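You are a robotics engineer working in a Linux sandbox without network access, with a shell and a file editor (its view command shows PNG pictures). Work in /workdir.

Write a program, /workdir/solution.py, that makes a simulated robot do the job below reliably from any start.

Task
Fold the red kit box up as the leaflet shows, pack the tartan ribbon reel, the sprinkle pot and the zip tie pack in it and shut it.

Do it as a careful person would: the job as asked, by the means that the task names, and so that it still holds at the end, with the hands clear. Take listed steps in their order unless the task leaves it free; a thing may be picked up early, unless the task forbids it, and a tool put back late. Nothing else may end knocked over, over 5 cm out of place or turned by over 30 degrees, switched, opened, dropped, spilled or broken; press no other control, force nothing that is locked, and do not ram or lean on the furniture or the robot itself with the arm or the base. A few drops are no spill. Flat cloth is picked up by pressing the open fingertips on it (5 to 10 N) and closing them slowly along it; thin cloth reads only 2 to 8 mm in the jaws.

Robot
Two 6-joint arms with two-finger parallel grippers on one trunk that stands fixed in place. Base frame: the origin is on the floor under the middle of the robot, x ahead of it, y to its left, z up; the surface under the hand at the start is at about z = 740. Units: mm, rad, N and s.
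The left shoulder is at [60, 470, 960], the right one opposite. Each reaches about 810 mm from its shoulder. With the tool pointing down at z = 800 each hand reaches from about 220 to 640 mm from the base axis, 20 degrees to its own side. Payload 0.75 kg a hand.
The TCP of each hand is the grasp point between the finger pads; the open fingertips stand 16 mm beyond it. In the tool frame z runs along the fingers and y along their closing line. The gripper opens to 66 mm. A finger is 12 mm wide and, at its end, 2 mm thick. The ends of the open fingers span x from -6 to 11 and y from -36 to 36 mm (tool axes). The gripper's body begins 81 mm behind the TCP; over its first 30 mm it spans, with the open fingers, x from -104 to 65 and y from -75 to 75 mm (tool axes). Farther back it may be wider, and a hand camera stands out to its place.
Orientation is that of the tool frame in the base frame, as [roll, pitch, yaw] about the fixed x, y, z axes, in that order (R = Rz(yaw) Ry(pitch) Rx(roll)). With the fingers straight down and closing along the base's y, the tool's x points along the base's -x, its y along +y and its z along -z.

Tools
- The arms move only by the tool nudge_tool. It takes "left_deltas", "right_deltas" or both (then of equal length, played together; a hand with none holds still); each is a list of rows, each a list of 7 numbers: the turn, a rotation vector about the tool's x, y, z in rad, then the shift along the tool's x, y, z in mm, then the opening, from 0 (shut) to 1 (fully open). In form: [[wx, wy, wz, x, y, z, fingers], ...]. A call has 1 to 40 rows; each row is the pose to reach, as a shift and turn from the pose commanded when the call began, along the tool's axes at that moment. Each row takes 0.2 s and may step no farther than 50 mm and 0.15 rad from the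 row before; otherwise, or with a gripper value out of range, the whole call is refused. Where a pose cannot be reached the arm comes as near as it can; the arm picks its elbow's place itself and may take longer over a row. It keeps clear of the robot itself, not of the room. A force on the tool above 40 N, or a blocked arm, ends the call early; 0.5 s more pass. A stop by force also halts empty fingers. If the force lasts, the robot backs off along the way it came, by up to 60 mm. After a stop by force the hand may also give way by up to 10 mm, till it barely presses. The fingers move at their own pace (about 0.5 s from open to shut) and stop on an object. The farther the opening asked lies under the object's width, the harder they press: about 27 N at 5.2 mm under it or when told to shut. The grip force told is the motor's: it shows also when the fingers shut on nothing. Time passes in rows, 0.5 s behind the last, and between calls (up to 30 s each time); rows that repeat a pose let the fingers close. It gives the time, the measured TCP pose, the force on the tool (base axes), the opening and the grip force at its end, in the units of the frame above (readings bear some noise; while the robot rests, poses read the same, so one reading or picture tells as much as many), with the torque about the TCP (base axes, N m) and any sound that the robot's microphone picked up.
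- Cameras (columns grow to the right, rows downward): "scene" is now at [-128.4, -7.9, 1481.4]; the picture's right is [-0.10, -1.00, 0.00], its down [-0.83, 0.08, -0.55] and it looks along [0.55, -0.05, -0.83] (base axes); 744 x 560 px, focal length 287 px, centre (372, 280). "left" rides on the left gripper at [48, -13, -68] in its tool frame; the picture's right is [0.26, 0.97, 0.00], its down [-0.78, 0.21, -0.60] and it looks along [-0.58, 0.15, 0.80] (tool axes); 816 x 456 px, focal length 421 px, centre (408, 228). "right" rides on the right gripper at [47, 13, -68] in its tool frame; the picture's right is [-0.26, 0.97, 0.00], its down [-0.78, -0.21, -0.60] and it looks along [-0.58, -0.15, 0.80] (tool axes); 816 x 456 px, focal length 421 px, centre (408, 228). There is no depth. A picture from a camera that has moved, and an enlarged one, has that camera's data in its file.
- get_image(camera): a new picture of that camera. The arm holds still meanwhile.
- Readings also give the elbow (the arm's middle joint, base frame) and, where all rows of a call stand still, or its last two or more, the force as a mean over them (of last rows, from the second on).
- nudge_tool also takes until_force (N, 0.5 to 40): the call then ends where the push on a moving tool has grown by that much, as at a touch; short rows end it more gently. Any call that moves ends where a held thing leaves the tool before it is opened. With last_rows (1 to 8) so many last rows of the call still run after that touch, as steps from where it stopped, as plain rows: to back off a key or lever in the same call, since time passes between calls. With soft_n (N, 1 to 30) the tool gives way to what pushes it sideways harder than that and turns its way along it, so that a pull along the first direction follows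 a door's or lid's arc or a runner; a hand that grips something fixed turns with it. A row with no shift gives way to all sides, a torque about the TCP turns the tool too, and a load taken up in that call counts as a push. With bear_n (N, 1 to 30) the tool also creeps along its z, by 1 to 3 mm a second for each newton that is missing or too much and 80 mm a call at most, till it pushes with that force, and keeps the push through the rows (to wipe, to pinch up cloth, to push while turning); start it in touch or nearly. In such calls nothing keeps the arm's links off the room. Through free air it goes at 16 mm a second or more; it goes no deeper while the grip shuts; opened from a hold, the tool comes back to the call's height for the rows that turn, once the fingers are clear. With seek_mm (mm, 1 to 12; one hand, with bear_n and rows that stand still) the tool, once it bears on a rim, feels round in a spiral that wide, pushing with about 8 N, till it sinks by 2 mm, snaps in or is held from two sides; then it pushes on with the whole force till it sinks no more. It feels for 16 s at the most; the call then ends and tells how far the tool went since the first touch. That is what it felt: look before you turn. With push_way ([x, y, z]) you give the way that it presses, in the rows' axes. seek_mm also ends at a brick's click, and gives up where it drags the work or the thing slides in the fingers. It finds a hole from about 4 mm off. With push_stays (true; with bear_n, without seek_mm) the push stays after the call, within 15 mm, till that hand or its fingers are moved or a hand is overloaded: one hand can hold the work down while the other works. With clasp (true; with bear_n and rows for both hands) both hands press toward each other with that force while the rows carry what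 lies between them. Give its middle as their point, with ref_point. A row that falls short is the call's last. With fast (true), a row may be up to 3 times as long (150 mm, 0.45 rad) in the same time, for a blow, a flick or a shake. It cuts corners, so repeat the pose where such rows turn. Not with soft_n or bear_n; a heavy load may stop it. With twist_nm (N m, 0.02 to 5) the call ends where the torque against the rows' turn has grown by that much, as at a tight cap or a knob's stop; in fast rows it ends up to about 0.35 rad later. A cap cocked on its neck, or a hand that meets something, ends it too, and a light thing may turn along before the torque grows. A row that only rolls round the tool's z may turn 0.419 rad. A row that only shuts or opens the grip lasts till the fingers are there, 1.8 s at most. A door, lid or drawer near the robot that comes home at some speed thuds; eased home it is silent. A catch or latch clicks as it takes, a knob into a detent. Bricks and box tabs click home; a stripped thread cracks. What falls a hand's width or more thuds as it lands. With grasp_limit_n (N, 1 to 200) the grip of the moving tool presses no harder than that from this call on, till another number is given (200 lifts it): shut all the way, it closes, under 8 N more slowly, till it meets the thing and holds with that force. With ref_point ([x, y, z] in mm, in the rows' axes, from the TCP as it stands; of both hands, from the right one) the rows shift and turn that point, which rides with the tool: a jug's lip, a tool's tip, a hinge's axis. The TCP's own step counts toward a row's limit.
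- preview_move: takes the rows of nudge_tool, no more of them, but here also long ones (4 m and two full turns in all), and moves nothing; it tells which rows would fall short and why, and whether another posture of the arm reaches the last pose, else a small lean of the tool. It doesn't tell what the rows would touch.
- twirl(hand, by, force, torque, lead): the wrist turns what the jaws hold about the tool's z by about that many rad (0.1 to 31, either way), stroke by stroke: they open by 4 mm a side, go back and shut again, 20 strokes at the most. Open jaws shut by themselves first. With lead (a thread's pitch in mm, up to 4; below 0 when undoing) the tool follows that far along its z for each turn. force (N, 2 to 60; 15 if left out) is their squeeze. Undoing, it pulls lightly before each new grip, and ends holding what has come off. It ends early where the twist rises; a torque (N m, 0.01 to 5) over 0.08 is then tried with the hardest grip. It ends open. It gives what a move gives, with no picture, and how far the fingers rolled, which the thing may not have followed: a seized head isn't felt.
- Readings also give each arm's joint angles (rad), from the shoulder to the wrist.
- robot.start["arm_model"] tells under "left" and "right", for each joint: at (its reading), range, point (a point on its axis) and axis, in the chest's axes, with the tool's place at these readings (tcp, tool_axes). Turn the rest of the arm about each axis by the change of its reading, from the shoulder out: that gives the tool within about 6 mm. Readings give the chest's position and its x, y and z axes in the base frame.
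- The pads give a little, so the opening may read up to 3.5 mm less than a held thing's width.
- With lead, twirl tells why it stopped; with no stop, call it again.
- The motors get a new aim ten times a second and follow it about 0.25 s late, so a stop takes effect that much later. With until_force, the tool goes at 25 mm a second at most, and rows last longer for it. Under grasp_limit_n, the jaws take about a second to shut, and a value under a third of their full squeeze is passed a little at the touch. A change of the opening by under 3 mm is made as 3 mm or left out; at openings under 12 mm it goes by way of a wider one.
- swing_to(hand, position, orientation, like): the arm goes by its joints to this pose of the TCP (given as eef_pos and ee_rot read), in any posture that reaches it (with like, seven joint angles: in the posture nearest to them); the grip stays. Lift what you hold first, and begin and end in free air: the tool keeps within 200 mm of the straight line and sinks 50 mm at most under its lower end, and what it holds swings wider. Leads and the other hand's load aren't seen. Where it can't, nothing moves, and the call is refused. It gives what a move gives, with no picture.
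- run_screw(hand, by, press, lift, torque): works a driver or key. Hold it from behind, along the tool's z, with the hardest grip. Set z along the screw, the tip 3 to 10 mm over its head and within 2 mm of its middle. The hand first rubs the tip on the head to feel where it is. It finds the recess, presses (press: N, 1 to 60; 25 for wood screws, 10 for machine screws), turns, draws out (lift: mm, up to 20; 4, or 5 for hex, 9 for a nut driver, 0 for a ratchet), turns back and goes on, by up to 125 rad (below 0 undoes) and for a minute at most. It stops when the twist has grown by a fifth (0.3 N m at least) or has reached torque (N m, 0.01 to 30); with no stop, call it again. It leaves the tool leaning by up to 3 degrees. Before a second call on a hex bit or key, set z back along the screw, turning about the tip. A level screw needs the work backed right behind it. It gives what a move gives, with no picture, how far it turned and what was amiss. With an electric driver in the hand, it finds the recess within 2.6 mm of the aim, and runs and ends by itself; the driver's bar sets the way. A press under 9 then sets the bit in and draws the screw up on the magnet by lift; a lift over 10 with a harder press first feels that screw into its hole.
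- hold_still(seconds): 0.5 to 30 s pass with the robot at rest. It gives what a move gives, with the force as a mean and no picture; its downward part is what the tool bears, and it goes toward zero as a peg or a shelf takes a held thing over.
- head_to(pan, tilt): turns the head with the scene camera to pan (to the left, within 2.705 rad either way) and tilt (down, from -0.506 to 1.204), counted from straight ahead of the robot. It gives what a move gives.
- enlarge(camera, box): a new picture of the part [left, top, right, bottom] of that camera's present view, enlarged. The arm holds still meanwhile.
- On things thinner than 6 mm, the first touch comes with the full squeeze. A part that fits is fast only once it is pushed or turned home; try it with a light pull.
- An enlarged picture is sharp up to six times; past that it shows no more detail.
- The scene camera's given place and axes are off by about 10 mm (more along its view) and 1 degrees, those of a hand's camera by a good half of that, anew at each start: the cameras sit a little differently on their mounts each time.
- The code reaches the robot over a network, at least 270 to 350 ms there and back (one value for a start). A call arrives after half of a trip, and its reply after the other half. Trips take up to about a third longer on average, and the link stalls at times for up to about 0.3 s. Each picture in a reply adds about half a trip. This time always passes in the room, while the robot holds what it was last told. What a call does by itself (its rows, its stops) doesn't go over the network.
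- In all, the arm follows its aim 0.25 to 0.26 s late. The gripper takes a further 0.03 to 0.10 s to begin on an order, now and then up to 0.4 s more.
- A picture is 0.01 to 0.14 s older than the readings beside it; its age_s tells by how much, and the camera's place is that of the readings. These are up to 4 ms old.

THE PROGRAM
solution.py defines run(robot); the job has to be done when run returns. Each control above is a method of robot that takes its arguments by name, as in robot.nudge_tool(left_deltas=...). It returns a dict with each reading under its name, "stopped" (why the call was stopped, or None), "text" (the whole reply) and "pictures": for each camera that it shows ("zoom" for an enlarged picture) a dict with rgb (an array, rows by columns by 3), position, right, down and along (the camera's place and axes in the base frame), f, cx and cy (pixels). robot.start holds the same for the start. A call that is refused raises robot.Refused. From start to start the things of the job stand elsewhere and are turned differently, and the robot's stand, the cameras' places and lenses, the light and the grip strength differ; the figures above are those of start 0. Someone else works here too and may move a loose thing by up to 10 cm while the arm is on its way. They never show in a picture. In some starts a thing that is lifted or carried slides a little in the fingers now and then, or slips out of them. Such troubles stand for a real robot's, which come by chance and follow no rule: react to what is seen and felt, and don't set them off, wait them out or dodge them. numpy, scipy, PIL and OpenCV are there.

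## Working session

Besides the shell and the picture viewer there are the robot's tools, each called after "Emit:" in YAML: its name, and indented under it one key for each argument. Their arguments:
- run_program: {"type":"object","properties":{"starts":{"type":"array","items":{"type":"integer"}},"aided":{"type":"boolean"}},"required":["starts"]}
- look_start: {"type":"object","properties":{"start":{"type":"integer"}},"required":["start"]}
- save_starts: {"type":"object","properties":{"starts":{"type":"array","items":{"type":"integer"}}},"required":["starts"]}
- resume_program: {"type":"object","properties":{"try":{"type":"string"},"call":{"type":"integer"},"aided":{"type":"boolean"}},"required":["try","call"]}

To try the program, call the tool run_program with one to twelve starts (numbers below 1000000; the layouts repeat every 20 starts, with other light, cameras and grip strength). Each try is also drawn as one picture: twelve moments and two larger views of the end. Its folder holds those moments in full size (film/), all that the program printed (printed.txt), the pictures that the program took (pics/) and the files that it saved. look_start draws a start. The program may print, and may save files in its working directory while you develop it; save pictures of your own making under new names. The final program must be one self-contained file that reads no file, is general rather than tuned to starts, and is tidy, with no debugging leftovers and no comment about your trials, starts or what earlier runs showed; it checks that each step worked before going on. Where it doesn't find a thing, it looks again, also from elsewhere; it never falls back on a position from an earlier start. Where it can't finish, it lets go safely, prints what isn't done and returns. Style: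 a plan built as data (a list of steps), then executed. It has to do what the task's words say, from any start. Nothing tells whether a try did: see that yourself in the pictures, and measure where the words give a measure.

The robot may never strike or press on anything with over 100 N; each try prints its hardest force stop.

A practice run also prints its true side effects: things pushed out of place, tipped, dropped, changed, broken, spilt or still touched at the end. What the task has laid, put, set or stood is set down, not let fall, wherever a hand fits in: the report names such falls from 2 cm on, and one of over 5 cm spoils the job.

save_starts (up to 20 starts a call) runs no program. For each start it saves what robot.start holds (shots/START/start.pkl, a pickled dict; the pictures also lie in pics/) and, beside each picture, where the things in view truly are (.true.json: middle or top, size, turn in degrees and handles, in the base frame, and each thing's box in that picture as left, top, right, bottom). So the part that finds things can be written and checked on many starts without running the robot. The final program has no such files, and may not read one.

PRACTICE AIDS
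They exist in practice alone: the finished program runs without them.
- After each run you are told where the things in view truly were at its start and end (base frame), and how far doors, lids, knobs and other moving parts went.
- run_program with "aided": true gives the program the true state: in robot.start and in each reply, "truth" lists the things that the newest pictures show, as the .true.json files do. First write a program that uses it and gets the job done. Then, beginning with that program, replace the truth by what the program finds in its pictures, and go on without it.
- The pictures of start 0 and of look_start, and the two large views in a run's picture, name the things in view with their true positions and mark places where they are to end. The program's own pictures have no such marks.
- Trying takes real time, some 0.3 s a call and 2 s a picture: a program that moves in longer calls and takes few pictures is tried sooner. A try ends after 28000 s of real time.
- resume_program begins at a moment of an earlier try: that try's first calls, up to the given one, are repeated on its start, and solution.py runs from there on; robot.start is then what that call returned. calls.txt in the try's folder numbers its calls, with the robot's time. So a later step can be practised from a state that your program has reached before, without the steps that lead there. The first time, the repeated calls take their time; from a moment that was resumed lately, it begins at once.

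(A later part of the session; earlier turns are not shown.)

```bash
cd /workdir && cat src/a_base.py src/b_arm.py src/c_box.py
```

```text
"""Folds the red kit box as its leaflet shows, packs the three trims in it and shuts it.

The box is followed in the scene camera as a jointed model, and the flat blank serves as
the target on which cameras and arms are calibrated. One hand holds the box down while
the other folds. Card springs back, so each crease is bent past its angle and then looked
at again. PLAN, at the end of the file, lists the steps.

Lengths are in mm and forces in N; creases and leans are in degrees, joints in rad.
"""
import re
from collections import namedtuple
from functools import partial
from itertools import product

import cv2
import numpy as np
from scipy.optimize import least_squares
from scipy.spatial.transform import Rotation

TABLE = 740.0
X, Y, UP = np.eye(3)
NOTHING = np.zeros(3)
DOWN = np.diag([-1.0, 1.0, -1.0])


class Stuck(Exception):
    """A step cannot go on the way it was planned."""


# ---------------------------------------------------------------------------- geometry

def sin(degrees):
    return np.sin(np.radians(degrees))


def cos(degrees):
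    return np.cos(np.radians(degrees))


def tan(degrees):
    return np.tan(np.radians(degrees))


def norm(v):
    return np.linalg.norm(v, axis=-1)


def unit(v):
    v = np.asarray(v, float)
    return v / (norm(v)[..., None] + 1e-12)


def cross(a, b):
    return np.array([a[1] * b[2] - a[2] * b[1], a[2] * b[0] - a[0] * b[2],
                     a[0] * b[1] - a[1] * b[0]])


def spin(axis, angle):
    """Rotation about a unit axis by an angle in rad."""
    x, y, z = axis
    K = np.array([[0, -z, y], [z, 0, -x], [-y, x, 0]])
    return np.eye(3) + np.sin(angle) * K + (1 - np.cos(angle)) * K @ K


def turn(axis, degrees):
    return spin(axis, np.radians(degrees))


def rotvec(R):
    return Rotation.from_matrix(R).as_rotvec()


def frame(z, y):
    """Orientation with the given z axis and a y axis as near as can be to the given one."""
    z = unit(z)
    y = unit(y - z * (z @ y))
    return np.array([cross(y, z), y, z]).T


def pose(R, p):
    T = np.eye(4)
    T[:3, :3], T[:3, 3] = R, p
    return T


def on_table(x, y, yaw):
    return pose(turn(UP, yaw), (x, y, TABLE))


def heading(T):
    return np.degrees(np.arctan2(T[1, 0], T[0, 0]))


def twist(x):
    """Pose from a rotation vector and a shift."""
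    return pose(spin(unit(x[:3]), norm(x[:3])), x[3:6])


def inv(T):
    return pose(T[:3, :3].T, -T[:3, :3].T @ T[:3, 3])


def apply(T, points):
    return np.asarray(points, float) @ T[:3, :3].T + T[:3, 3]


def shifted(T, by):
    return pose(T[:3, :3], T[:3, 3] + by)


def between(A, B, t):
    step = twist(np.r_[rotvec(A[:3, :3].T @ B[:3, :3]) * t, NOTHING])
    return shifted(A @ step, (B[:3, 3] - A[:3, 3]) * t)


def count_steps(A, B, length, angle):
    """How many steps of at most this length and angle (rad) lead from pose A to pose B."""
    need = max(norm(B[:3, 3] - A[:3, 3]) / length, norm(rotvec(A[:3, :3].T @ B[:3, :3])) / angle)
    return max(1, int(np.ceil(need - 1e-6)))


def line(A, B, length, angle):
    n = count_steps(A, B, length, angle)
    return [between(A, B, k / n) for k in range(1, n + 1)]


def block_distance(points, low, high):
    """Signed distance of points from an axis-aligned block."""
    d = np.maximum(np.asarray(low) - points, points - np.asarray(high))
    return norm(np.maximum(d, 0)) + np.minimum(d.max(-1), 0)


# ---------------------------------------------------------------------------- the arms

SIGN = {'left': -1.0, 'right': 1.0}
OTHER = {'left': 'right', 'right': 'left'}
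SHOULDER = {hand: np.array([60, -470 * s, 960.0]) for hand, s in SIGN.items()}
JOINT_LOW = np.array([-3.054, -1.815, 0.035, -3.054, -1.832, -3.054])
JOINT_HIGH = np.array([3.054, 1.221, 3.106, 3.054, 2.199, 3.054])
FLANGE = np.array([[0, 0, 1.0], [0, 1, 0], [-1, 0, 0]])
UPPER_ARM, CRANK, FOREARM, HAND = np.hypot(60, 300), np.arctan2(60, 300), 300.0, 200.0
FULL_GAP = 66.0
TIP_Z, TIP_X = 15.6, (-2.84, 7.06)

# How the soft joints fall short: sag per N m of weight, friction band, stiffness in N m/rad.
SAG = np.array([0, 2.85, 1.5, 9, 5, 0]) * 1e-3
BAND = np.array([3, 12.5, 8, 3, 5, 3.3]) * 1e-3
BAND_PER_LOAD = np.array([0, 1, 0, 0, 0, 0]) * 1e-3
STIFFNESS = np.array([150, 265, 227, 100, 150, 30.0])


def linkage(hand, q):
    """The tool's pose, and a point on each joint's axis and that axis."""
    s, shoulder = SIGN[hand], SHOULDER[hand]
    R0 = spin(UP, s * q[0])
    elbow = shoulder + R0 @ spin(Y, q[1]) @ (60, 0, 300)
    R2 = R0 @ spin(Y, q[1] + q[2] - np.pi / 2)
    wrist = elbow + FOREARM * R2[:, 0]
    R3 = R2 @ spin(X, s * q[3])
    R5 = R3 @ spin(Y, q[4]) @ spin(X, s * q[5])
    points = np.array([shoulder, shoulder, elbow, wrist, wrist, wrist])
    axes = np.array([s * UP, R0[:, 1], R0[:, 1], s * R2[:, 0], R3[:, 1], s * R5[:, 0]])
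    return pose(R5 @ FLANGE, wrist + HAND * R5[:, 0]), points, axes


def fk(hand, q):
    return linkage(hand, q)[0]


def ik(hand, T, near=None):
    """Joint angles (elbow up) for a tool pose, or None where it is out of reach."""
    s, d = SIGN[hand], T[:3, 3] - HAND * T[:3, 2] - SHOULDER[hand]
    out, far = np.hypot(d[0], d[1]), norm(d)
    if far > UPPER_ARM + FOREARM - 1:
        return None
    spread = np.clip((UPPER_ARM ** 2 + far ** 2 - FOREARM ** 2) / (2 * UPPER_ARM * far), -1, 1)
    upper = np.pi / 2 - np.arctan2(d[2], out) - np.arccos(spread)
    fore = np.arctan2(UPPER_ARM * np.cos(upper) - d[2], out - UPPER_ARM * np.sin(upper))
    swing = np.arctan2(d[1], d[0])
    M = (spin(UP, swing) @ spin(Y, fore)).T @ T[:3, :3] @ FLANGE.T
    rolls = s * np.arctan2((M[1, 0], M[0, 1]), (-M[2, 0], M[0, 2]))
    q = np.array([s * swing, upper - CRANK, fore - upper + CRANK + np.pi / 2,
                  rolls[0], np.arccos(np.clip(M[0, 0], -1, 1)), rolls[1]])
    if near is None:
        return q
    flipped = q * (1, 1, 1, 1, -1, 1) - np.pi * np.sign(q) * (0, 0, 0, 1, 0, 1)
    return min(q, flipped, key=lambda option: np.abs(option - near).sum())


def margin(q):
    """How far a posture keeps from the joints' limits."""
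    return -1 if q is None else min((q - JOINT_LOW).min(), (JOINT_HIGH - q).min())


def tip(gap=0, side=0):
    """A fingertip (side 1 or -1), or the point between the two, in the tool frame."""
    return np.array([np.mean(TIP_X), side * gap / 2, TIP_Z])


def jacobian(hand, q):
    T, points, axes = linkage(hand, q)
    return np.r_[np.cross(axes, apply(T, tip()) - points).T / 1000, axes.T]


def weight_torques(hand, q):
    T, points, axes = linkage(hand, q)
    torques = np.zeros(6)
    for kg, middle, joints in ((0.9, points[2], 2), (0.55, points[3], 4),
                               (0.9, apply(T, (-8, 0, -110)), 6)):
        levers = (np.cross(UP, middle - points) * axes).sum(1)
        torques[:joints] += 9.81e-3 * kg * levers[:joints]
    return torques


def hand_outline(hand):
    """Points on the hand's surface in the tool frame, and how each moves as the jaws open."""
    fingers = [(x, side * y, TIP_Z - d, side / 2) for d in (0, 10, 22, 36, 50, 66, 86)
               for side in (1, -1) for x in (TIP_X[0] - .365 * min(d, 70), TIP_X[1] + .194 * d)
               for y in (.1 * d, 1.75 + .46 * min(d, 62))]
    rail = product((-25, 25), np.linspace(-75, 75, 7), (-76, -102), [0])
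    camera = [(x, 13 * SIGN[hand] + y, z, 0) for x, z in ((38, -62), (65, -82), (60, -110))
              for y in (-22, 22)]
    motor = product((-104, -65), (-30, 30), (-90, -135), [0])
    return np.array([*fingers, *rail, *camera, *motor], float)


HAND_OUTLINE = {hand: hand_outline(hand) for hand in SIGN}


def hand_points(hand, gap):
    """The hand's outline at an opening; the first 24 points lie near the fingertips."""
    return HAND_OUTLINE[hand][:, :3] + HAND_OUTLINE[hand][:, 3:] * gap * Y


def arm_spheres(hand, q, gap):
    """Spheres (x, y, z, radius) that stand in for the hand and the forearm."""
    T, points, _ = linkage(hand, q)
    spheres = [(0, side * (gap / 2 + y), z, r) for side in (1, -1)
               for y, z, r in ((2, 8, 8), (7, -12, 14), (13, -35, 21), (17, -60, 27))]
    spheres += [(0, y, -88, 28) for y in (-55, -28, 0, 28, 55)]
    spheres += [(48, 13 * SIGN[hand], -84, 30), (-48, 0, -112, 32), (-80, 0, -112, 32),
                (0, 0, -125, 42), (0, 0, -165, 42), (0, 0, -205, 48)]
    spheres = np.array(spheres, float)
    forearm = points[3] + np.outer((.15, .35, .55, .75, 1), points[2] - points[3])
    return np.r_[np.c_[apply(T, spheres[:, :3]), spheres[:, 3]], np.c_[forearm, [45] * 5]]


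def sphere_gap(A, B):
    return (norm(A[:, None, :3] - B[None, :, :3]) - A[:, None, 3] - B[None, :, 3]).min()


# ---------------------------------------------------------------------------- the box
# The box frame has its origin under the middle of the base, y toward the lid and x toward
# the right side. Panels are given as they lie in the flat blank; 0 degrees is flat.

CARD = 3.0
Panel = namedtuple('Panel', 'parent hinge way outline')


def box_panels():
    def across(parent, y, way, half):
        return Panel(parent, (0, y, CARD / 2), way * Y, half + [(-a, b) for a, b in half[::-1]])

    panels = {
        'base': across(None, 0, 0, [(96.4, -101.7), (96.4, 101.7)]),
        'front wall': across('base', -101.7, -1, [(97.5, -152.6), (97.5, -101.7)]),
        'wall top': across('front wall', -152.6, -1, [(93, -159.5), (93, -152.6)]),
        'inner wall': across('wall top', -159.5, -1, [
            (35, -207.5), (37, -210.5), (69, -210.5), (71, -207.5), (90.3, -207.5), (93, -159.5)]),
        'back wall': across('base', 101.7, 1, [(96, 101.7), (96, 152.7)]),
        'lid': across('back wall', 152.7, 1, [(92, 152.7), (92, 346)]),
        'flap': across('lid', 346, 1, [(86.5, 346), (75.5, 389)])}
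    for side, s in (('right', 1), ('left', -1)):
        for name, parent, hinge, way, outline in (
                ('side', 'base', (96.4, 0), s * X,
                 [(96.4, -98.3), (146.6, -98.3), (146.6, 98.3), (96.4, 98.3)]),
                ('front ear', f'{side} side', (121, -98.3), -Y,
                 [(99.4, -157.3), (134.5, -157.3), (144.3, -138), (144.3, -98.3), (99.4, -98.3)]),
                ('back ear', f'{side} side', (121, 98.3), Y,
                 [(99.4, 98.3), (144.5, 98.3), (144.5, 137), (135, 156.3), (99.4, 156.3)]),
                ('wing', 'lid', (92, 250), s * X,
                 [(92, 158.5), (100, 160), (109, 166), (117.5, 176), (126, 189.5), (134.5, 206),
                  (134.5, 322.5), (92, 338.5)])):
            panels[f'{side} {name}'] = Panel(parent, (s * hinge[0], hinge[1], CARD / 2), way,
                                             [(s * x, y) for x, y in outline][::s])
    return panels


PANELS = box_panels()
NAMES = list(PANELS)
HINGES = NAMES[1:]
FLAT = dict.fromkeys(HINGES, 0.0)
CORNERS = {name: np.c_[p.outline, np.zeros(len(p.outline))] for name, p in PANELS.items()}
ROLL = ('front wall', 'wall top', 'inner wall')
BACK = ('back wall', 'lid', 'flap')
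WINGS = ('right wing', 'left wing')


def carries(hinge, name):
    """Whether a panel moves with a hinge."""
    return name == hinge or name is not None and carries(hinge, PANELS[name].parent)


def family(hinge):
    return [name for name in NAMES if carries(hinge, name)]


CARRIED = np.array([[carries(hinge, name) for hinge in HINGES] for name in NAMES])


def place(name, angles):
    """Pose of a panel in the box frame; creases that are not given lie flat."""
    return np.eye(4) if name == 'base' else place(PANELS[name].parent, angles) @ bend(name, angles)


def bend(name, angles):
    panel = PANELS[name]
    R = turn(cross(panel.way, UP), angles.get(name, 0))
    return pose(R, panel.hinge - R @ panel.hinge)


def places(angles):
    """Poses of all panels, in the order of NAMES."""
    found = {'base': np.eye(4)}
    for name in HINGES:
        found[name] = found[PANELS[name].parent] @ bend(name, angles)
    return np.array(list(found.values()))


def rim_samples(spacing):
    """Points along every outline: panel, point, direction, and whether the edge is a cut."""
    rows = []
    for k, name in enumerate(NAMES):
        creases = [p for n, p in PANELS.items() if name in (n, p.parent) and p.parent]
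        for a, b in zip(CORNERS[name], np.roll(CORNERS[name], -1, 0)):
            cut = not any(abs((a - p.hinge) @ p.way) + abs((b - p.hinge) @ p.way) < 1
                          for p in creases)
            n = int(norm(b - a) / spacing + .3)
            rows += [(k, a + (b - a) * (i + .5) / n, unit(b - a), cut) for i in range(n)]
    return [np.array(column) for column in zip(*rows)]


def hull_planes():
    """For each panel, lines (a, b, c) that all have a x + b y + c < 0 inside it."""
    planes = np.tile([0, 0, -1.0], (len(NAMES), 8, 1))
    for k, name in enumerate(NAMES):
        hull = cv2.convexHull(np.float32(PANELS[name].outline))[:, 0]
        out = unit((np.roll(hull, -1, 0) - hull)[:, ::-1] * (1, -1))
        planes[k, :len(hull)] = np.c_[out, -(out * hull).sum(1)]
    return planes


HULLS = hull_planes()


OUTLINE = rim_samples(18.0)


def box_points(B, angles):
    """Points along all edges of the box when it stands at B."""
    F = (B @ places(angles))[OUTLINE[0]]
    return np.einsum('nij,nj->ni', F[:, :3, :3], OUTLINE[1]) + F[:, :3, 3]
```

```bash
cd /workdir && cat src/d_sight.py src/e_table.py src/f_rig.py
```

```text
# ---------------------------------------------------------------------------- seeing the box

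RIMS = rim_samples(5.0)
BORDERS = {name: np.linspace(c, np.roll(c, -1, 0), 10, axis=1).reshape(-1, 3)
           for name, c in CORNERS.items()}
Edges = namedtuple('Edges', 'panel point pixel normal tan mask')
Fit = namedtuple('Fit', 'camera angles seen share score')


def camera_pose(picture):
    axes = np.array([picture['right'], picture['down'], picture['along']]).T
    return pose(Rotation.from_matrix(axes).as_matrix(), picture['position'])


def sample(image, pixels):
    at = (pixels - 0.5).astype(np.float32)
    return cv2.remap(image, at[..., 0], at[..., 1], cv2.INTER_LINEAR,
                     borderMode=cv2.BORDER_REPLICATE)


def disc(size):
    return cv2.getStructuringElement(cv2.MORPH_ELLIPSE, (size, size))


def peaks(strength, good, reach):
    """For each row, the offset from its middle of the best good peak, and whether it has one."""
    offsets = np.arange(strength.shape[1]) - strength.shape[1] // 2
    merit = np.where(good, strength / (1 + (2 * offsets / reach) ** 2), 0)[:, 1:-1]
    merit *= (strength[:, 1:-1] >= strength[:, :-2]) & (strength[:, 1:-1] >= strength[:, 2:])
    rows, k = np.arange(len(merit)), merit.argmax(1) + 1
    a, b, c = (strength[rows, k + d] for d in (-1, 0, 1))
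    return offsets[k] + np.clip((a - c) / np.minimum(a - 2 * b + c, -1e-6) / 2, -1, 1), \
        merit[rows, k - 1] > 0


class View:
    """A picture, with how red each pixel is and where the robot's dark parts hide the scene."""

    def __init__(self, picture, black=0):
        self.f, self.centre = picture['f'], np.array([picture['cx'], picture['cy']])
        self.camera = camera_pose(picture)
        self.rgb = cv2.GaussianBlur(picture['rgb'].astype(np.float32), (0, 0), 0.7)
        self.size = np.array(self.rgb.shape[1::-1])
        red, green, _ = cv2.split(self.rgb)
        self.chroma = red - green
        glare = 1 + 0.6 * np.clip((red - 215) / 40, 0, 1)
        self.red = np.minimum(glare * self.chroma / (red + green + 20), 0.42)
        grey = (self.red < 0.24) & (self.red > -0.1)
        dark = self.rgb.max(2) < np.where(grey, np.where(self.near_platform(), 120, 80), black)
        dark = cv2.morphologyEx(np.uint8(dark), cv2.MORPH_OPEN, disc(7))
        self.hidden = np.float32(cv2.dilate(dark, disc(9)))
        self.card = np.clip((self.red - 0.26) / 0.08, -1, 1) * (1 - self.hidden)

    def project(self, camera, points):
        d = (points - camera[:3, 3]) @ camera[:3, :3]
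        return self.centre + self.f * d[..., :2] / np.maximum(d[..., 2:], 1)

    def cast(self, camera, pixels, z):
        """Where the rays through pixels meet the level z."""
        d = (np.asarray(pixels, float) - self.centre) / self.f @ camera[:3, :2].T + camera[:3, 2]
        return camera[:3, 3] + d * (z - camera[2, 3]) / d[..., 2:]

    def near_platform(self):
        """Which pixels may show the robot's own platform."""
        pixels, eye = np.indices(self.size).T, self.camera[:3, 3]
        hits = np.array([self.cast(self.camera, pixels, z[2]) for z in PLATFORM[1:]])
        ahead = (hits - eye) @ self.camera[:3, 2] > 0
        return (ahead & (hits[..., 0] < PLATFORM.high[0] + 20)).any(0)

    def inside(self, pixels, border=3):
        return ((pixels > border) & (pixels < self.size - border)).all(-1)

    def edges(self, camera, angles):
        """Where the box, seen from this pose in its frame, shows red against something else."""
        F, eye = places(angles), camera[:3, 3]
        eyes = np.einsum('kji,kj->ki', F[:, :3, :3], eye - F[:, :3, 3])
        face = np.where(eyes[:, 2] > CARD / 2, CARD, 0)
        mask = np.zeros(self.size[::-1], np.uint8)
        for name, T, z in zip(NAMES, F, face):
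            border = apply(T, BORDERS[name] + z * UP)
            border = border[(border - eye) @ camera[:3, 2] > 10]
            if len(border):
                cv2.fillPoly(mask, [np.int32((self.project(camera, border) - 0.5) * 8)], 1, shift=3)

        k, point, way, cut = RIMS
        out = np.cross(way, UP)
        near, far = point + face[k, None] * UP, point + (CARD - face[k, None]) * UP
        local = np.array([near, far, near + way, near + out])
        world = np.einsum('nij,mnj->mni', F[k, :3, :3], local) + F[k, :3, 3]
        at, behind, ahead, beside = self.project(camera, world)
        rays = (world[0] - eye) @ F[:, :3, :3]
        hit = (CARD / 2 - eyes[:, 2:]) / (rays[..., 2] + 1e-9)
        spots = eyes[:, None, :2] + hit[..., None] * rays[..., :2]
        within = (spots @ HULLS[:, :, :2].transpose(0, 2, 1) + HULLS[:, None, :, 2] < 1).all(2)
        within &= (hit > 0) & (hit < 1 - 2 / norm(world[0] - eye))
        within[k, np.arange(len(k))] = False
        seen = ~within.any(0) & self.inside(at) & ((world[0] - eye) @ camera[:3, 2] > 30)

        normal = unit((ahead - at)[:, ::-1] * (1, -1))
        band = cut & (((eyes[k] - near) * out).sum(1) > 0)
        normal *= np.sign(((beside - at + band[:, None] * (behind - at)) * normal).sum(1))[:, None]
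        width = band * ((behind - at) * normal).sum(1)
        band &= (width > 1.2) & ((world[3] - world[0])[:, 2] > 0.45)
        blurred = np.where(band | (width <= 0), 0, 1.5 / np.maximum(width, 2.5))[:, None]
        near, at = near + blurred * (far - near), at + blurred * (behind - at)

        def covered(pixels):
            column, row = np.clip(pixels, 0, self.size - 1).astype(int).T
            return mask[row, column] > 0

        first = seen & covered(at - 2.5 * normal) & (band | ~covered(at + 2.5 * normal))
        second = seen & band & covered(behind + 2.5 * normal)
        return Edges(np.r_[k[first], k[second]], np.r_[near[first], far[second]],
                     np.r_[at[first], behind[second]], np.r_[normal[first], -normal[second]],
                     np.r_[band[first], band[second]], mask)

    def profiles(self, edges, reach):
        """Across each edge: how sharply red falls off, where that can be card, and if in sight."""
        offsets = np.arange(-reach - 3, reach + 3.5)
        pixels = edges.pixel[:, None] + offsets[:, None] * edges.normal[:, None]
        red, hidden = sample(self.red, pixels), sample(self.hidden, pixels)[:, 2:-2] > 0.5
        hidden |= ~self.inside(pixels[:, 2:-2])
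        level = np.where(edges.tan[:, None], red, sample(self.chroma, pixels))
        fall, inner = level[:, 1:-3] - level[:, 3:-1], level[:, :-4]
        outer = np.minimum(level[:, 3:-1], level[:, 4:]) / np.where(edges.tan, .72, .55)[:, None]
        good = (red[:, :-4] > 0.28) & (fall > inner / 8) & (outer < inner) & ~hidden
        return fall, good, ~hidden[:, reach + 1]

    def match(self, edges, reach):
        """The edges that have a partner in the picture, moved to the partner's pixel."""
        if not len(edges.panel):
            return edges
        offset, found = peaks(*self.profiles(edges, reach)[:2], reach)
        edges = edges._replace(pixel=edges.pixel + offset[:, None] * edges.normal)
        return Edges(*(column[found] for column in edges[:-1]), edges.mask)

    def judge(self, camera, angles, reach=2):
        """How well a guess explains the picture, and the share of its edges that are there."""
        edges = self.edges(camera, angles)
        if not len(edges.panel):
            return -np.inf, 0
        _, good, shown = self.profiles(edges, reach)
        found = (good[:, 1:-1].any(1) & shown).sum()
        area = cv2.mean(self.card, edges.mask)[0] * cv2.countNonZero(edges.mask)
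        scale = self.f / norm(camera[:3, 3])
        return found - 0.45 * shown.sum() + area / (60 * scale ** 2), found / max(shown.sum(), 40)

    def refine(self, camera, angles, slack, hinge_slack, reaches):
        """Fits the camera's pose in the box frame and the creases to the picture's edges.

        slack says how far the box may turn (rad) and shift, hinge_slack how far a crease may.
        """
        prior = np.r_[slack, np.radians(np.ones(len(HINGES)) * hinge_slack) + 1e-6]
        total, doubt, angles = np.zeros(len(prior)), prior, dict(angles)
        for reach in reaches:
            found = self.match(self.edges(camera, angles), reach)
            if len(found.panel) < 12:
                break
            F = places(angles)
            P = np.einsum('nij,nj->ni', F[found.panel, :3, :3], found.point) + F[found.panel, :3, 3]
            d = (P - camera[:3, 3]) @ camera[:3, :3]
            slope = np.c_[found.normal, -(found.normal * d[:, :2]).sum(1) / d[:, 2]]
            slope = self.f * slope / d[:, 2:] @ camera[:3, :3].T
            J = [np.cross(P, slope), slope]
            for j, name in enumerate(HINGES):
                lever = P - apply(F[j + 1], PANELS[name].hinge)
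                axis = F[j + 1, :3, :3] @ cross(PANELS[name].way, UP)
                J.append((np.cross(lever, slope) @ axis * CARRIED[found.panel, j])[:, None])
            J = np.hstack(J) * prior
            error = ((found.pixel - self.project(camera, P)) * found.normal).sum(1)
            step = np.zeros(len(prior))
            for width in np.geomspace(reach, max(reach / 5, 0.7), 6):
                weighted = J.T / (1 + ((error - J @ step) / width) ** 2) ** 2 / (2 * width) ** 2
                covariance = np.linalg.inv(weighted @ J + np.eye(len(prior)))
                step = covariance @ (weighted @ error - total)
            total, doubt = total + step, np.sqrt(np.diag(covariance)) * prior
            camera = inv(twist(step[:6] * prior[:6])) @ camera
            for name, change in zip(HINGES, np.degrees(step[6:] * prior[6:])):
                angles[name] += change
        score, share = self.judge(camera, angles)
        edges = self.edges(camera, angles)
        support = CARRIED[self.match(edges, 2).panel].sum(0) / (CARRIED[edges.panel].sum(0) + 4)
        seen = {name for name, d, s in zip(HINGES, np.degrees(doubt[6:]), support)
                if d < 3 and s > 0.35}
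        return Fit(camera, angles, seen, share, score)


SLIDING = np.array([.001, .001, .05, 12, 12, .3])
PLAN_X, PLAN_Y = np.mgrid[40:860:5.0, -880:640:5.0]


def plan_view(view, image):
    """An image laid out on the table's plane, on the grid PLAN_X, PLAN_Y."""
    pixels = view.project(view.camera, np.dstack([PLAN_X, PLAN_Y, np.full_like(PLAN_X, TABLE)]))
    return sample(image, pixels) * view.inside(pixels)


def follow(view, camera, angles, guesses):
    """Fits the box to a view; guesses gives the range in which to look for some creases.

    If the first of these isn't found, they are gone through again, and then from their lowest.
    """
    def scan(start):
        fit = view.refine(camera, start, SLIDING, 0.7, (24, 12, 6, 3))
        for name, (low, high) in guesses.items():
            step = 1.2 if name in BACK[:2] else 3
            tries = [{**fit.angles, name: a} for a in np.arange(low, high + step, step)]
            best = max(tries, key=lambda guess: view.judge(fit.camera, guess, 3)[0])
            fit = view.refine(fit.camera, best, SLIDING, slack, (8, 4))
        return view.refine(fit.camera, fit.angles, SLIDING, slack, (6, 3, 3))

    slack = np.array([15 if name in guesses else 0.7 for name in HINGES])
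    found = scan(angles)
    for start in (found.angles, {name: span[0] for name, span in guesses.items()}):
        if not shows(found.seen, guesses):
            found = max(found, scan({**angles, **start}), key=lambda fit: fit.score)
    return found


def shows(seen, guesses):
    """Whether the crease that matters, the first of the guesses, is among those seen."""
    return seen >= set(list(guesses)[:1])


def search(view, angles, near, yaws):
    """The likeliest places of the box on the whole table; near is where it last was."""
    seen, found = np.float32(plan_view(view, view.card)), []
    for yaw in yaws:
        B, shape = on_table(*near, yaw), np.zeros((181, 181), np.uint8)
        for name, F in zip(NAMES, places(angles)):
            pixels = view.project(view.camera, apply(B @ F, CORNERS[name]))
            cells = (view.cast(view.camera, pixels, TABLE)[:, :2] - near) / 5 + 90
            cv2.fillPoly(shape, [np.int32(cells[:, ::-1] * 8)], 1, shift=3)
        template = np.float32(shape * 2.0 - cv2.dilate(shape, disc(7)))
        scores = cv2.matchTemplate(np.pad(seen, 90), template, cv2.TM_CCORR)
        cell = np.unravel_index(scores.argmax(), scores.shape)
        found.append((scores[cell], PLAN_X[cell], PLAN_Y[cell], yaw))
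    return [on_table(*spot[1:]) for spot in sorted(found, reverse=True)[:3]]


# ---------------------------------------------------------------------------- seeing the table
# A mark is an outline on a thing inside of which a tint is stronger than outside. Where
# the outline faces the camera it lies lower by its drop; where not, it counts by its back.

Block = namedtuple('Block', 'pose low high')
Mark = namedtuple('Mark', 'tint rim out drop back', defaults=(0, 1))
Shape = namedtuple('Shape', 'block marks')
TINTS = {'light': lambda r, g, b: np.log(np.minimum(np.minimum(r, g), b) + 10) / 0.12,
         'dark': lambda r, g, b: -np.log(np.maximum(np.maximum(r, g), b) + 10) / 0.5,
         'yellow': lambda r, g, b: np.maximum(np.minimum(r, g) - b, 0) / (r + g + b + 30) / 0.1,
         'blue': lambda r, g, b: np.maximum(b - np.maximum(r, 0.8 * g), 0) / (r + g + b + 30) / 0.08}


def circle(radius, z, facing=1):
    angles = np.arange(0, 360, 12)
    out = np.c_[cos(angles), sin(angles), 0 * angles]
    return radius * out + z * UP, facing * out


def oblong(tint, placed, low, high, drop=0):
    """A block whose top face shows as a rectangle of this tint."""
    t = np.linspace(0.08, 0.92, 10)
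    rim = np.r_[np.c_[t, 0 * t], np.c_[t, 0 * t + 1], np.c_[0 * t, t], np.c_[0 * t + 1, t]]
    rim = low + np.c_[rim, np.ones(len(rim))] * np.subtract(high, low)
    out = np.repeat([-Y, Y, -X, X], len(t), 0)
    return Shape(Block(placed, low, high), [Mark(tint, rim, out, drop)])


def cylinder(radius, height, *marks):
    return Shape(Block(SUPPORTED, (-radius, -radius, 0), (radius, radius, height)), marks)


SUPPORTED = pose(np.eye(3), 3.5 * UP)
PLATFORM = Block(np.eye(4), (-400, -700, 765), (182, 700, 836))
LEAFLET = oblong('light', pose(turn(Y, 27 - 90), NOTHING), (0, -210, -70), (297, 210, 0))
TRAY = oblong('light', np.eye(4), (-140, -80, -60), (140, 80, 12))
ITEMS = {
    'tartan ribbon reel': cylinder(28, 25, Mark('light', *circle(28, 25), 1, 0.05),
                                   Mark('dark', *circle(28, 1), 0, 0.001)),
    'sprinkle pot': cylinder(25, 26, Mark('blue', *circle(25, 26), 7),
                             Mark('blue', *circle(19, 26, -1))),
    'zip tie pack': oblong('yellow', SUPPORTED, (-55, -18, 0), (55, 18, 20), 20)}


def spot_shape(view, shape, spans, widths):
    """Where, among the spans of x, y and yaw, a shape fits a view best: its block and a merit."""
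    tints = {mark.tint: TINTS[mark.tint](*cv2.split(view.rgb)) for mark in shape.marks}
    for width in widths:
        places = np.array(list(product(*spans[:2], [0])))
        found = []
        for yaw in spans[2]:
            T, merit = on_table(0, 0, yaw) @ shape.block.pose, 0
            eye = apply(inv(T), view.camera[:3, 3] - places.mean(0))
            for tint, rim, out, drop, back in shape.marks:
                facing = (unit(eye - rim) * out).sum(1) > 0.1
                rim, weight = rim - np.outer(facing, drop * UP), np.where(facing, 1, back)
                points = apply(T, [rim - width * out, rim + width * out])
                inner, outer = view.project(view.camera, points[:, None] + places[:, None])
                step = np.clip(sample(tints[tint], inner) - sample(tints[tint], outer), -0.4, 1)
                merit += step * view.inside(inner) @ weight / weight.sum() / len(shape.marks)
            found.append((merit.max(), *places[merit.argmax(), :2], yaw))
        merit, *best = max(found)
        spans = [middle + np.arange(-4, 5) * np.ptp(span[:2]) / 3 if len(span) > 1 else span
                 for middle, span in zip(best, spans)]
    return shape.block._replace(pose=on_table(*best) @ shape.block.pose), merit


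def red_heaps(view, B):
    """Blocks for the large red things that lie beside the flat blank."""
    blank = np.zeros(PLAN_X.shape, np.uint8)
    cells = (box_points(B, FLAT)[:, 1::-1] - (PLAN_Y[0, 0], PLAN_X[0, 0])) / 5
    cv2.fillConvexPoly(blank, cv2.convexHull(np.int32(cells)), 1)
    red = np.uint8((plan_view(view, view.card) > 0.3) & (cv2.dilate(blank, disc(9)) == 0))
    count, labels = cv2.connectedComponents(cv2.morphologyEx(red, cv2.MORPH_CLOSE, disc(7)))
    heaps = [np.c_[PLAN_X[labels == k], PLAN_Y[labels == k]] for k in range(1, count)]
    return [Block(np.eye(4), (*heap.min(0), TABLE - 60), (*heap.max(0), TABLE + 60))
            for heap in heaps if len(heap) > 300]
# ---------------------------------------------------------------------------- the robot at work

class Moved(Stuck):
    """The box is not where the step expected it."""


def read_pose(reply, hand):
    R = Rotation.from_euler('xyz', reply[f'{hand}_ee_rot']).as_matrix()
    return pose(R, reply[f'{hand}_eef_pos'])


class Arm:
    """What an arm is aiming at, and what is known of its errors."""

    def __init__(self, hand, start):
        self.hand, self.command = hand, read_pose(start, hand)
        self.q, self.gap, self.push = ik(hand, self.command), FULL_GAP, NOTHING
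        self.way, self.trim, self.offsets = np.zeros((3, 6))
        self.tool = np.eye(4)
        self.mount = self.told_mount = inv(self.command) @ camera_pose(start['pictures'][hand])

    def goal(self):
        return fk(self.hand, self.q + self.offsets) @ self.tool

    def solve(self, T):
        """The joint readings at which the tool is truly at T."""
        q = ik(self.hand, T @ inv(self.tool))
        if margin(q) < 0.03:
            raise Stuck(f'the {self.hand} hand does not reach')
        return q - self.offsets

    def aim(self, q, push):
        """The pose to command so that the soft joints come to q while the hand pushes."""
        self.way = np.clip(self.way + (q - self.q) / 0.0015, -1, 1)
        self.q, self.push = q, push
        load = weight_torques(self.hand, q)
        friction = self.way * (BAND + BAND_PER_LOAD * np.abs(load))
        spring = jacobian(self.hand, q)[:3].T @ push / STIFFNESS
        return fk(self.hand, q + self.trim - SAG * load + friction + spring)

    def spheres(self):
        return arm_spheres(self.hand, self.q + self.offsets, self.gap)


class Job:
    """The robot, and all that is known of the box and the things around it."""

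    def __init__(self, robot):
        self.robot, self.reply = robot, robot.start
        self.arms = {hand: Arm(hand, robot.start) for hand in SIGN}
        self.scene, self.scene_mount = View(robot.start['pictures']['scene']), np.eye(4)
        self.box, self.angles, self.calibrated = None, dict(FLAT), False
        self.things, self.items, self.packed = {'platform': PLATFORM}, {}, {}
        self.clicks = self.stops = self.attempt = 0

    def call(self, name, **arguments):
        try:
            reply = getattr(self.robot, name)(**arguments)
        except self.robot.Refused as refusal:
            raise Stuck(f'{name} was refused: {refusal}')
        self.clicks += sum(text.count('click') for text in re.findall('heard.*', reply['text']))
        if 't' in reply:
            self.reply = reply
        stops = re.search(r'stops so far: (\d+)', reply['text'])
        if stops and int(stops.group(1)) > self.stops:
            self.stops = int(stops.group(1))
            for hand, arm in self.arms.items():
                arm.command, arm.q = read_pose(self.reply, hand), self.joints(hand)
                arm.push = NOTHING
            raise Stuck('a hand met too much force')
        return reply

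    def reading(self, hand, name):
        return self.reply[f'{hand}_{name}']

    def joints(self, hand):
        coarse = np.delete(self.reading(hand, 'joint angles'), 2)
        fine = ik(hand, read_pose(self.reply, hand), coarse)
        return coarse if fine is None else fine

    def where(self, hand):
        """Where the tool truly is."""
        arm = self.arms[hand]
        return fk(hand, self.joints(hand) + arm.offsets) @ arm.tool

    def wait(self, seconds):
        self.call('hold_still', seconds=float(seconds))

    def swing(self, hand, T):
        """Moves through free air to an absolute pose, from which all later rows count."""
        arm = self.arms[hand]
        command = arm.aim(arm.solve(T), NOTHING)
        self.call('swing_to', hand=hand, position=command[:3, 3].tolist(),
                  orientation=Rotation.from_matrix(command[:3, :3]).as_euler('xyz').tolist(),
                  like=np.insert(arm.q, 2, 0).tolist())
        arm.command = command

    def play(self, paths, carrying=False, **options):
        """Takes hands along equally long paths of (true pose, opening, push)."""
        rows = []
        for points in zip(*paths.values()):
            moves = [(self.arms[h], self.arms[h].q, self.arms[h].solve(T), gap, push)
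                     for h, (T, gap, push) in zip(paths, points)]
            parts = int(max(np.abs(new - old).max() for _, old, new, *_ in moves) / 0.125) + 1
            for t in np.arange(1, parts + 1) / parts:
                rows.append({arm.hand: (arm.aim(old + (new - old) * t, push), gap)
                             for arm, old, new, gap, push in moves})
            for arm, *_, gap, _ in moves:
                arm.gap = gap
        for _ in range(6):
            rows = self.send(rows, options)
            if rows is None:
                return
            if carrying or 'left the tool' not in self.reply['text']:
                break
        for hand in paths:
            self.arms[hand].q, self.arms[hand].push = self.joints(hand), NOTHING
        raise Stuck(f'a move ended early ({self.reply["stopped"] or "out of reach"})')

    def send(self, rows, options):
        """Sends rows of commanded poses in calls of allowed size; gives those left after a stop."""
        while rows:
            last, sent = {hand: self.arms[hand].command for hand in rows[0]}, []
            deltas = {f'{hand}_deltas': [] for hand in last}
            while rows and len(sent) < 40:
                n = max(count_steps(last[h], T, 48, 0.145) for h, (T, _) in rows[0].items())
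                sent.append(rows.pop(0) if n == 1 else
                            {h: (between(last[h], T, 1 / n), gap) for h, (T, gap) in rows[0].items()})
                for hand, (T, gap) in sent[-1].items():
                    D, last[hand] = inv(self.arms[hand].command) @ T, T
                    row = np.r_[rotvec(D[:3, :3]), D[:3, 3], np.clip(gap / FULL_GAP, 0, 1)]
                    deltas[f'{hand}_deltas'].append(row.tolist())
            reply = self.call('nudge_tool', **deltas, **options)
            reset = 'is now the measured one' in reply['text']
            for hand in last:
                self.arms[hand].command = read_pose(reply, hand) if reset else last[hand]
            if reply['stopped'] or 'out of reach' in reply['text']:
                row = re.search(r'in row (\d+)', reply['text'])
                return sent[int(row.group(1)) - 1 if row else 0:] + rows
        return None

    def overview(self):
        self.scene = View(self.call('get_image', camera='scene')['pictures']['scene'])
        self.scene.camera = self.scene.camera @ self.scene_mount
        return self.scene

    def zoom(self, points, border):
        """An enlarged view from the scene camera that takes in the points."""
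        pixels, size = self.scene.project(self.scene.camera, points), self.scene.size
        low, high = pixels.min(0) - border, pixels.max(0) + border
        half = np.clip(((high - low) / size).max(), 1 / 6, 1) * size / 2
        middle = np.clip((low + high) / 2, half, size - half)
        box = np.round(np.r_[middle - half, middle + half]).astype(int).tolist()
        view = View(self.call('enlarge', camera='scene', box=box)['pictures']['zoom'])
        view.camera = view.camera @ self.scene_mount
        return view

    def hand_view(self, hand):
        view = View(self.call('get_image', camera=hand)['pictures'][hand], black=66)
        view.camera = self.where(hand) @ self.arms[hand].mount
        return view

    def look(self, guesses={}):
        """Finds the box and the guessed creases anew; gives the creases that could be seen."""
        states = [{**self.angles, **{name: span[k] for name, span in guesses.items()}}
                  for k in (0, 1)] + [self.angles]
        view = self.zoom(np.concatenate([box_points(self.box, state) for state in states]), 8)
        fit = follow(view, inv(self.box) @ view.camera, self.angles, guesses)
        if fit.share < 0.7:
            fits = [(fit, view)]
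            yaws = heading(self.box) + np.arange(-48, 49, 4)
            for B in search(self.overview(), self.angles, self.box[:2, 3], yaws)[:2]:
                view = self.zoom(np.concatenate([box_points(B, state) for state in states]), 12)
                fits.append((follow(view, inv(B) @ view.camera, self.angles, guesses), view))
            fit, view = max(fits, key=lambda pair: pair[0].share)
            if fit.share < 0.55:
                raise Stuck('the box is not to be seen')
        B = view.camera @ inv(fit.camera)
        self.box = on_table(B[0, 3], B[1, 3], heading(B))
        self.angles.update({name: fit.angles[name] for name in guesses if name in fit.seen})
        return fit.seen

    def check_box(self):
        """Follows a small shift of the box; a large one calls for a new plan."""
        before = self.box
        self.look()
        if count_steps(before, self.box, 14, 0.09) > 1:
            raise Moved('the box has moved')
```

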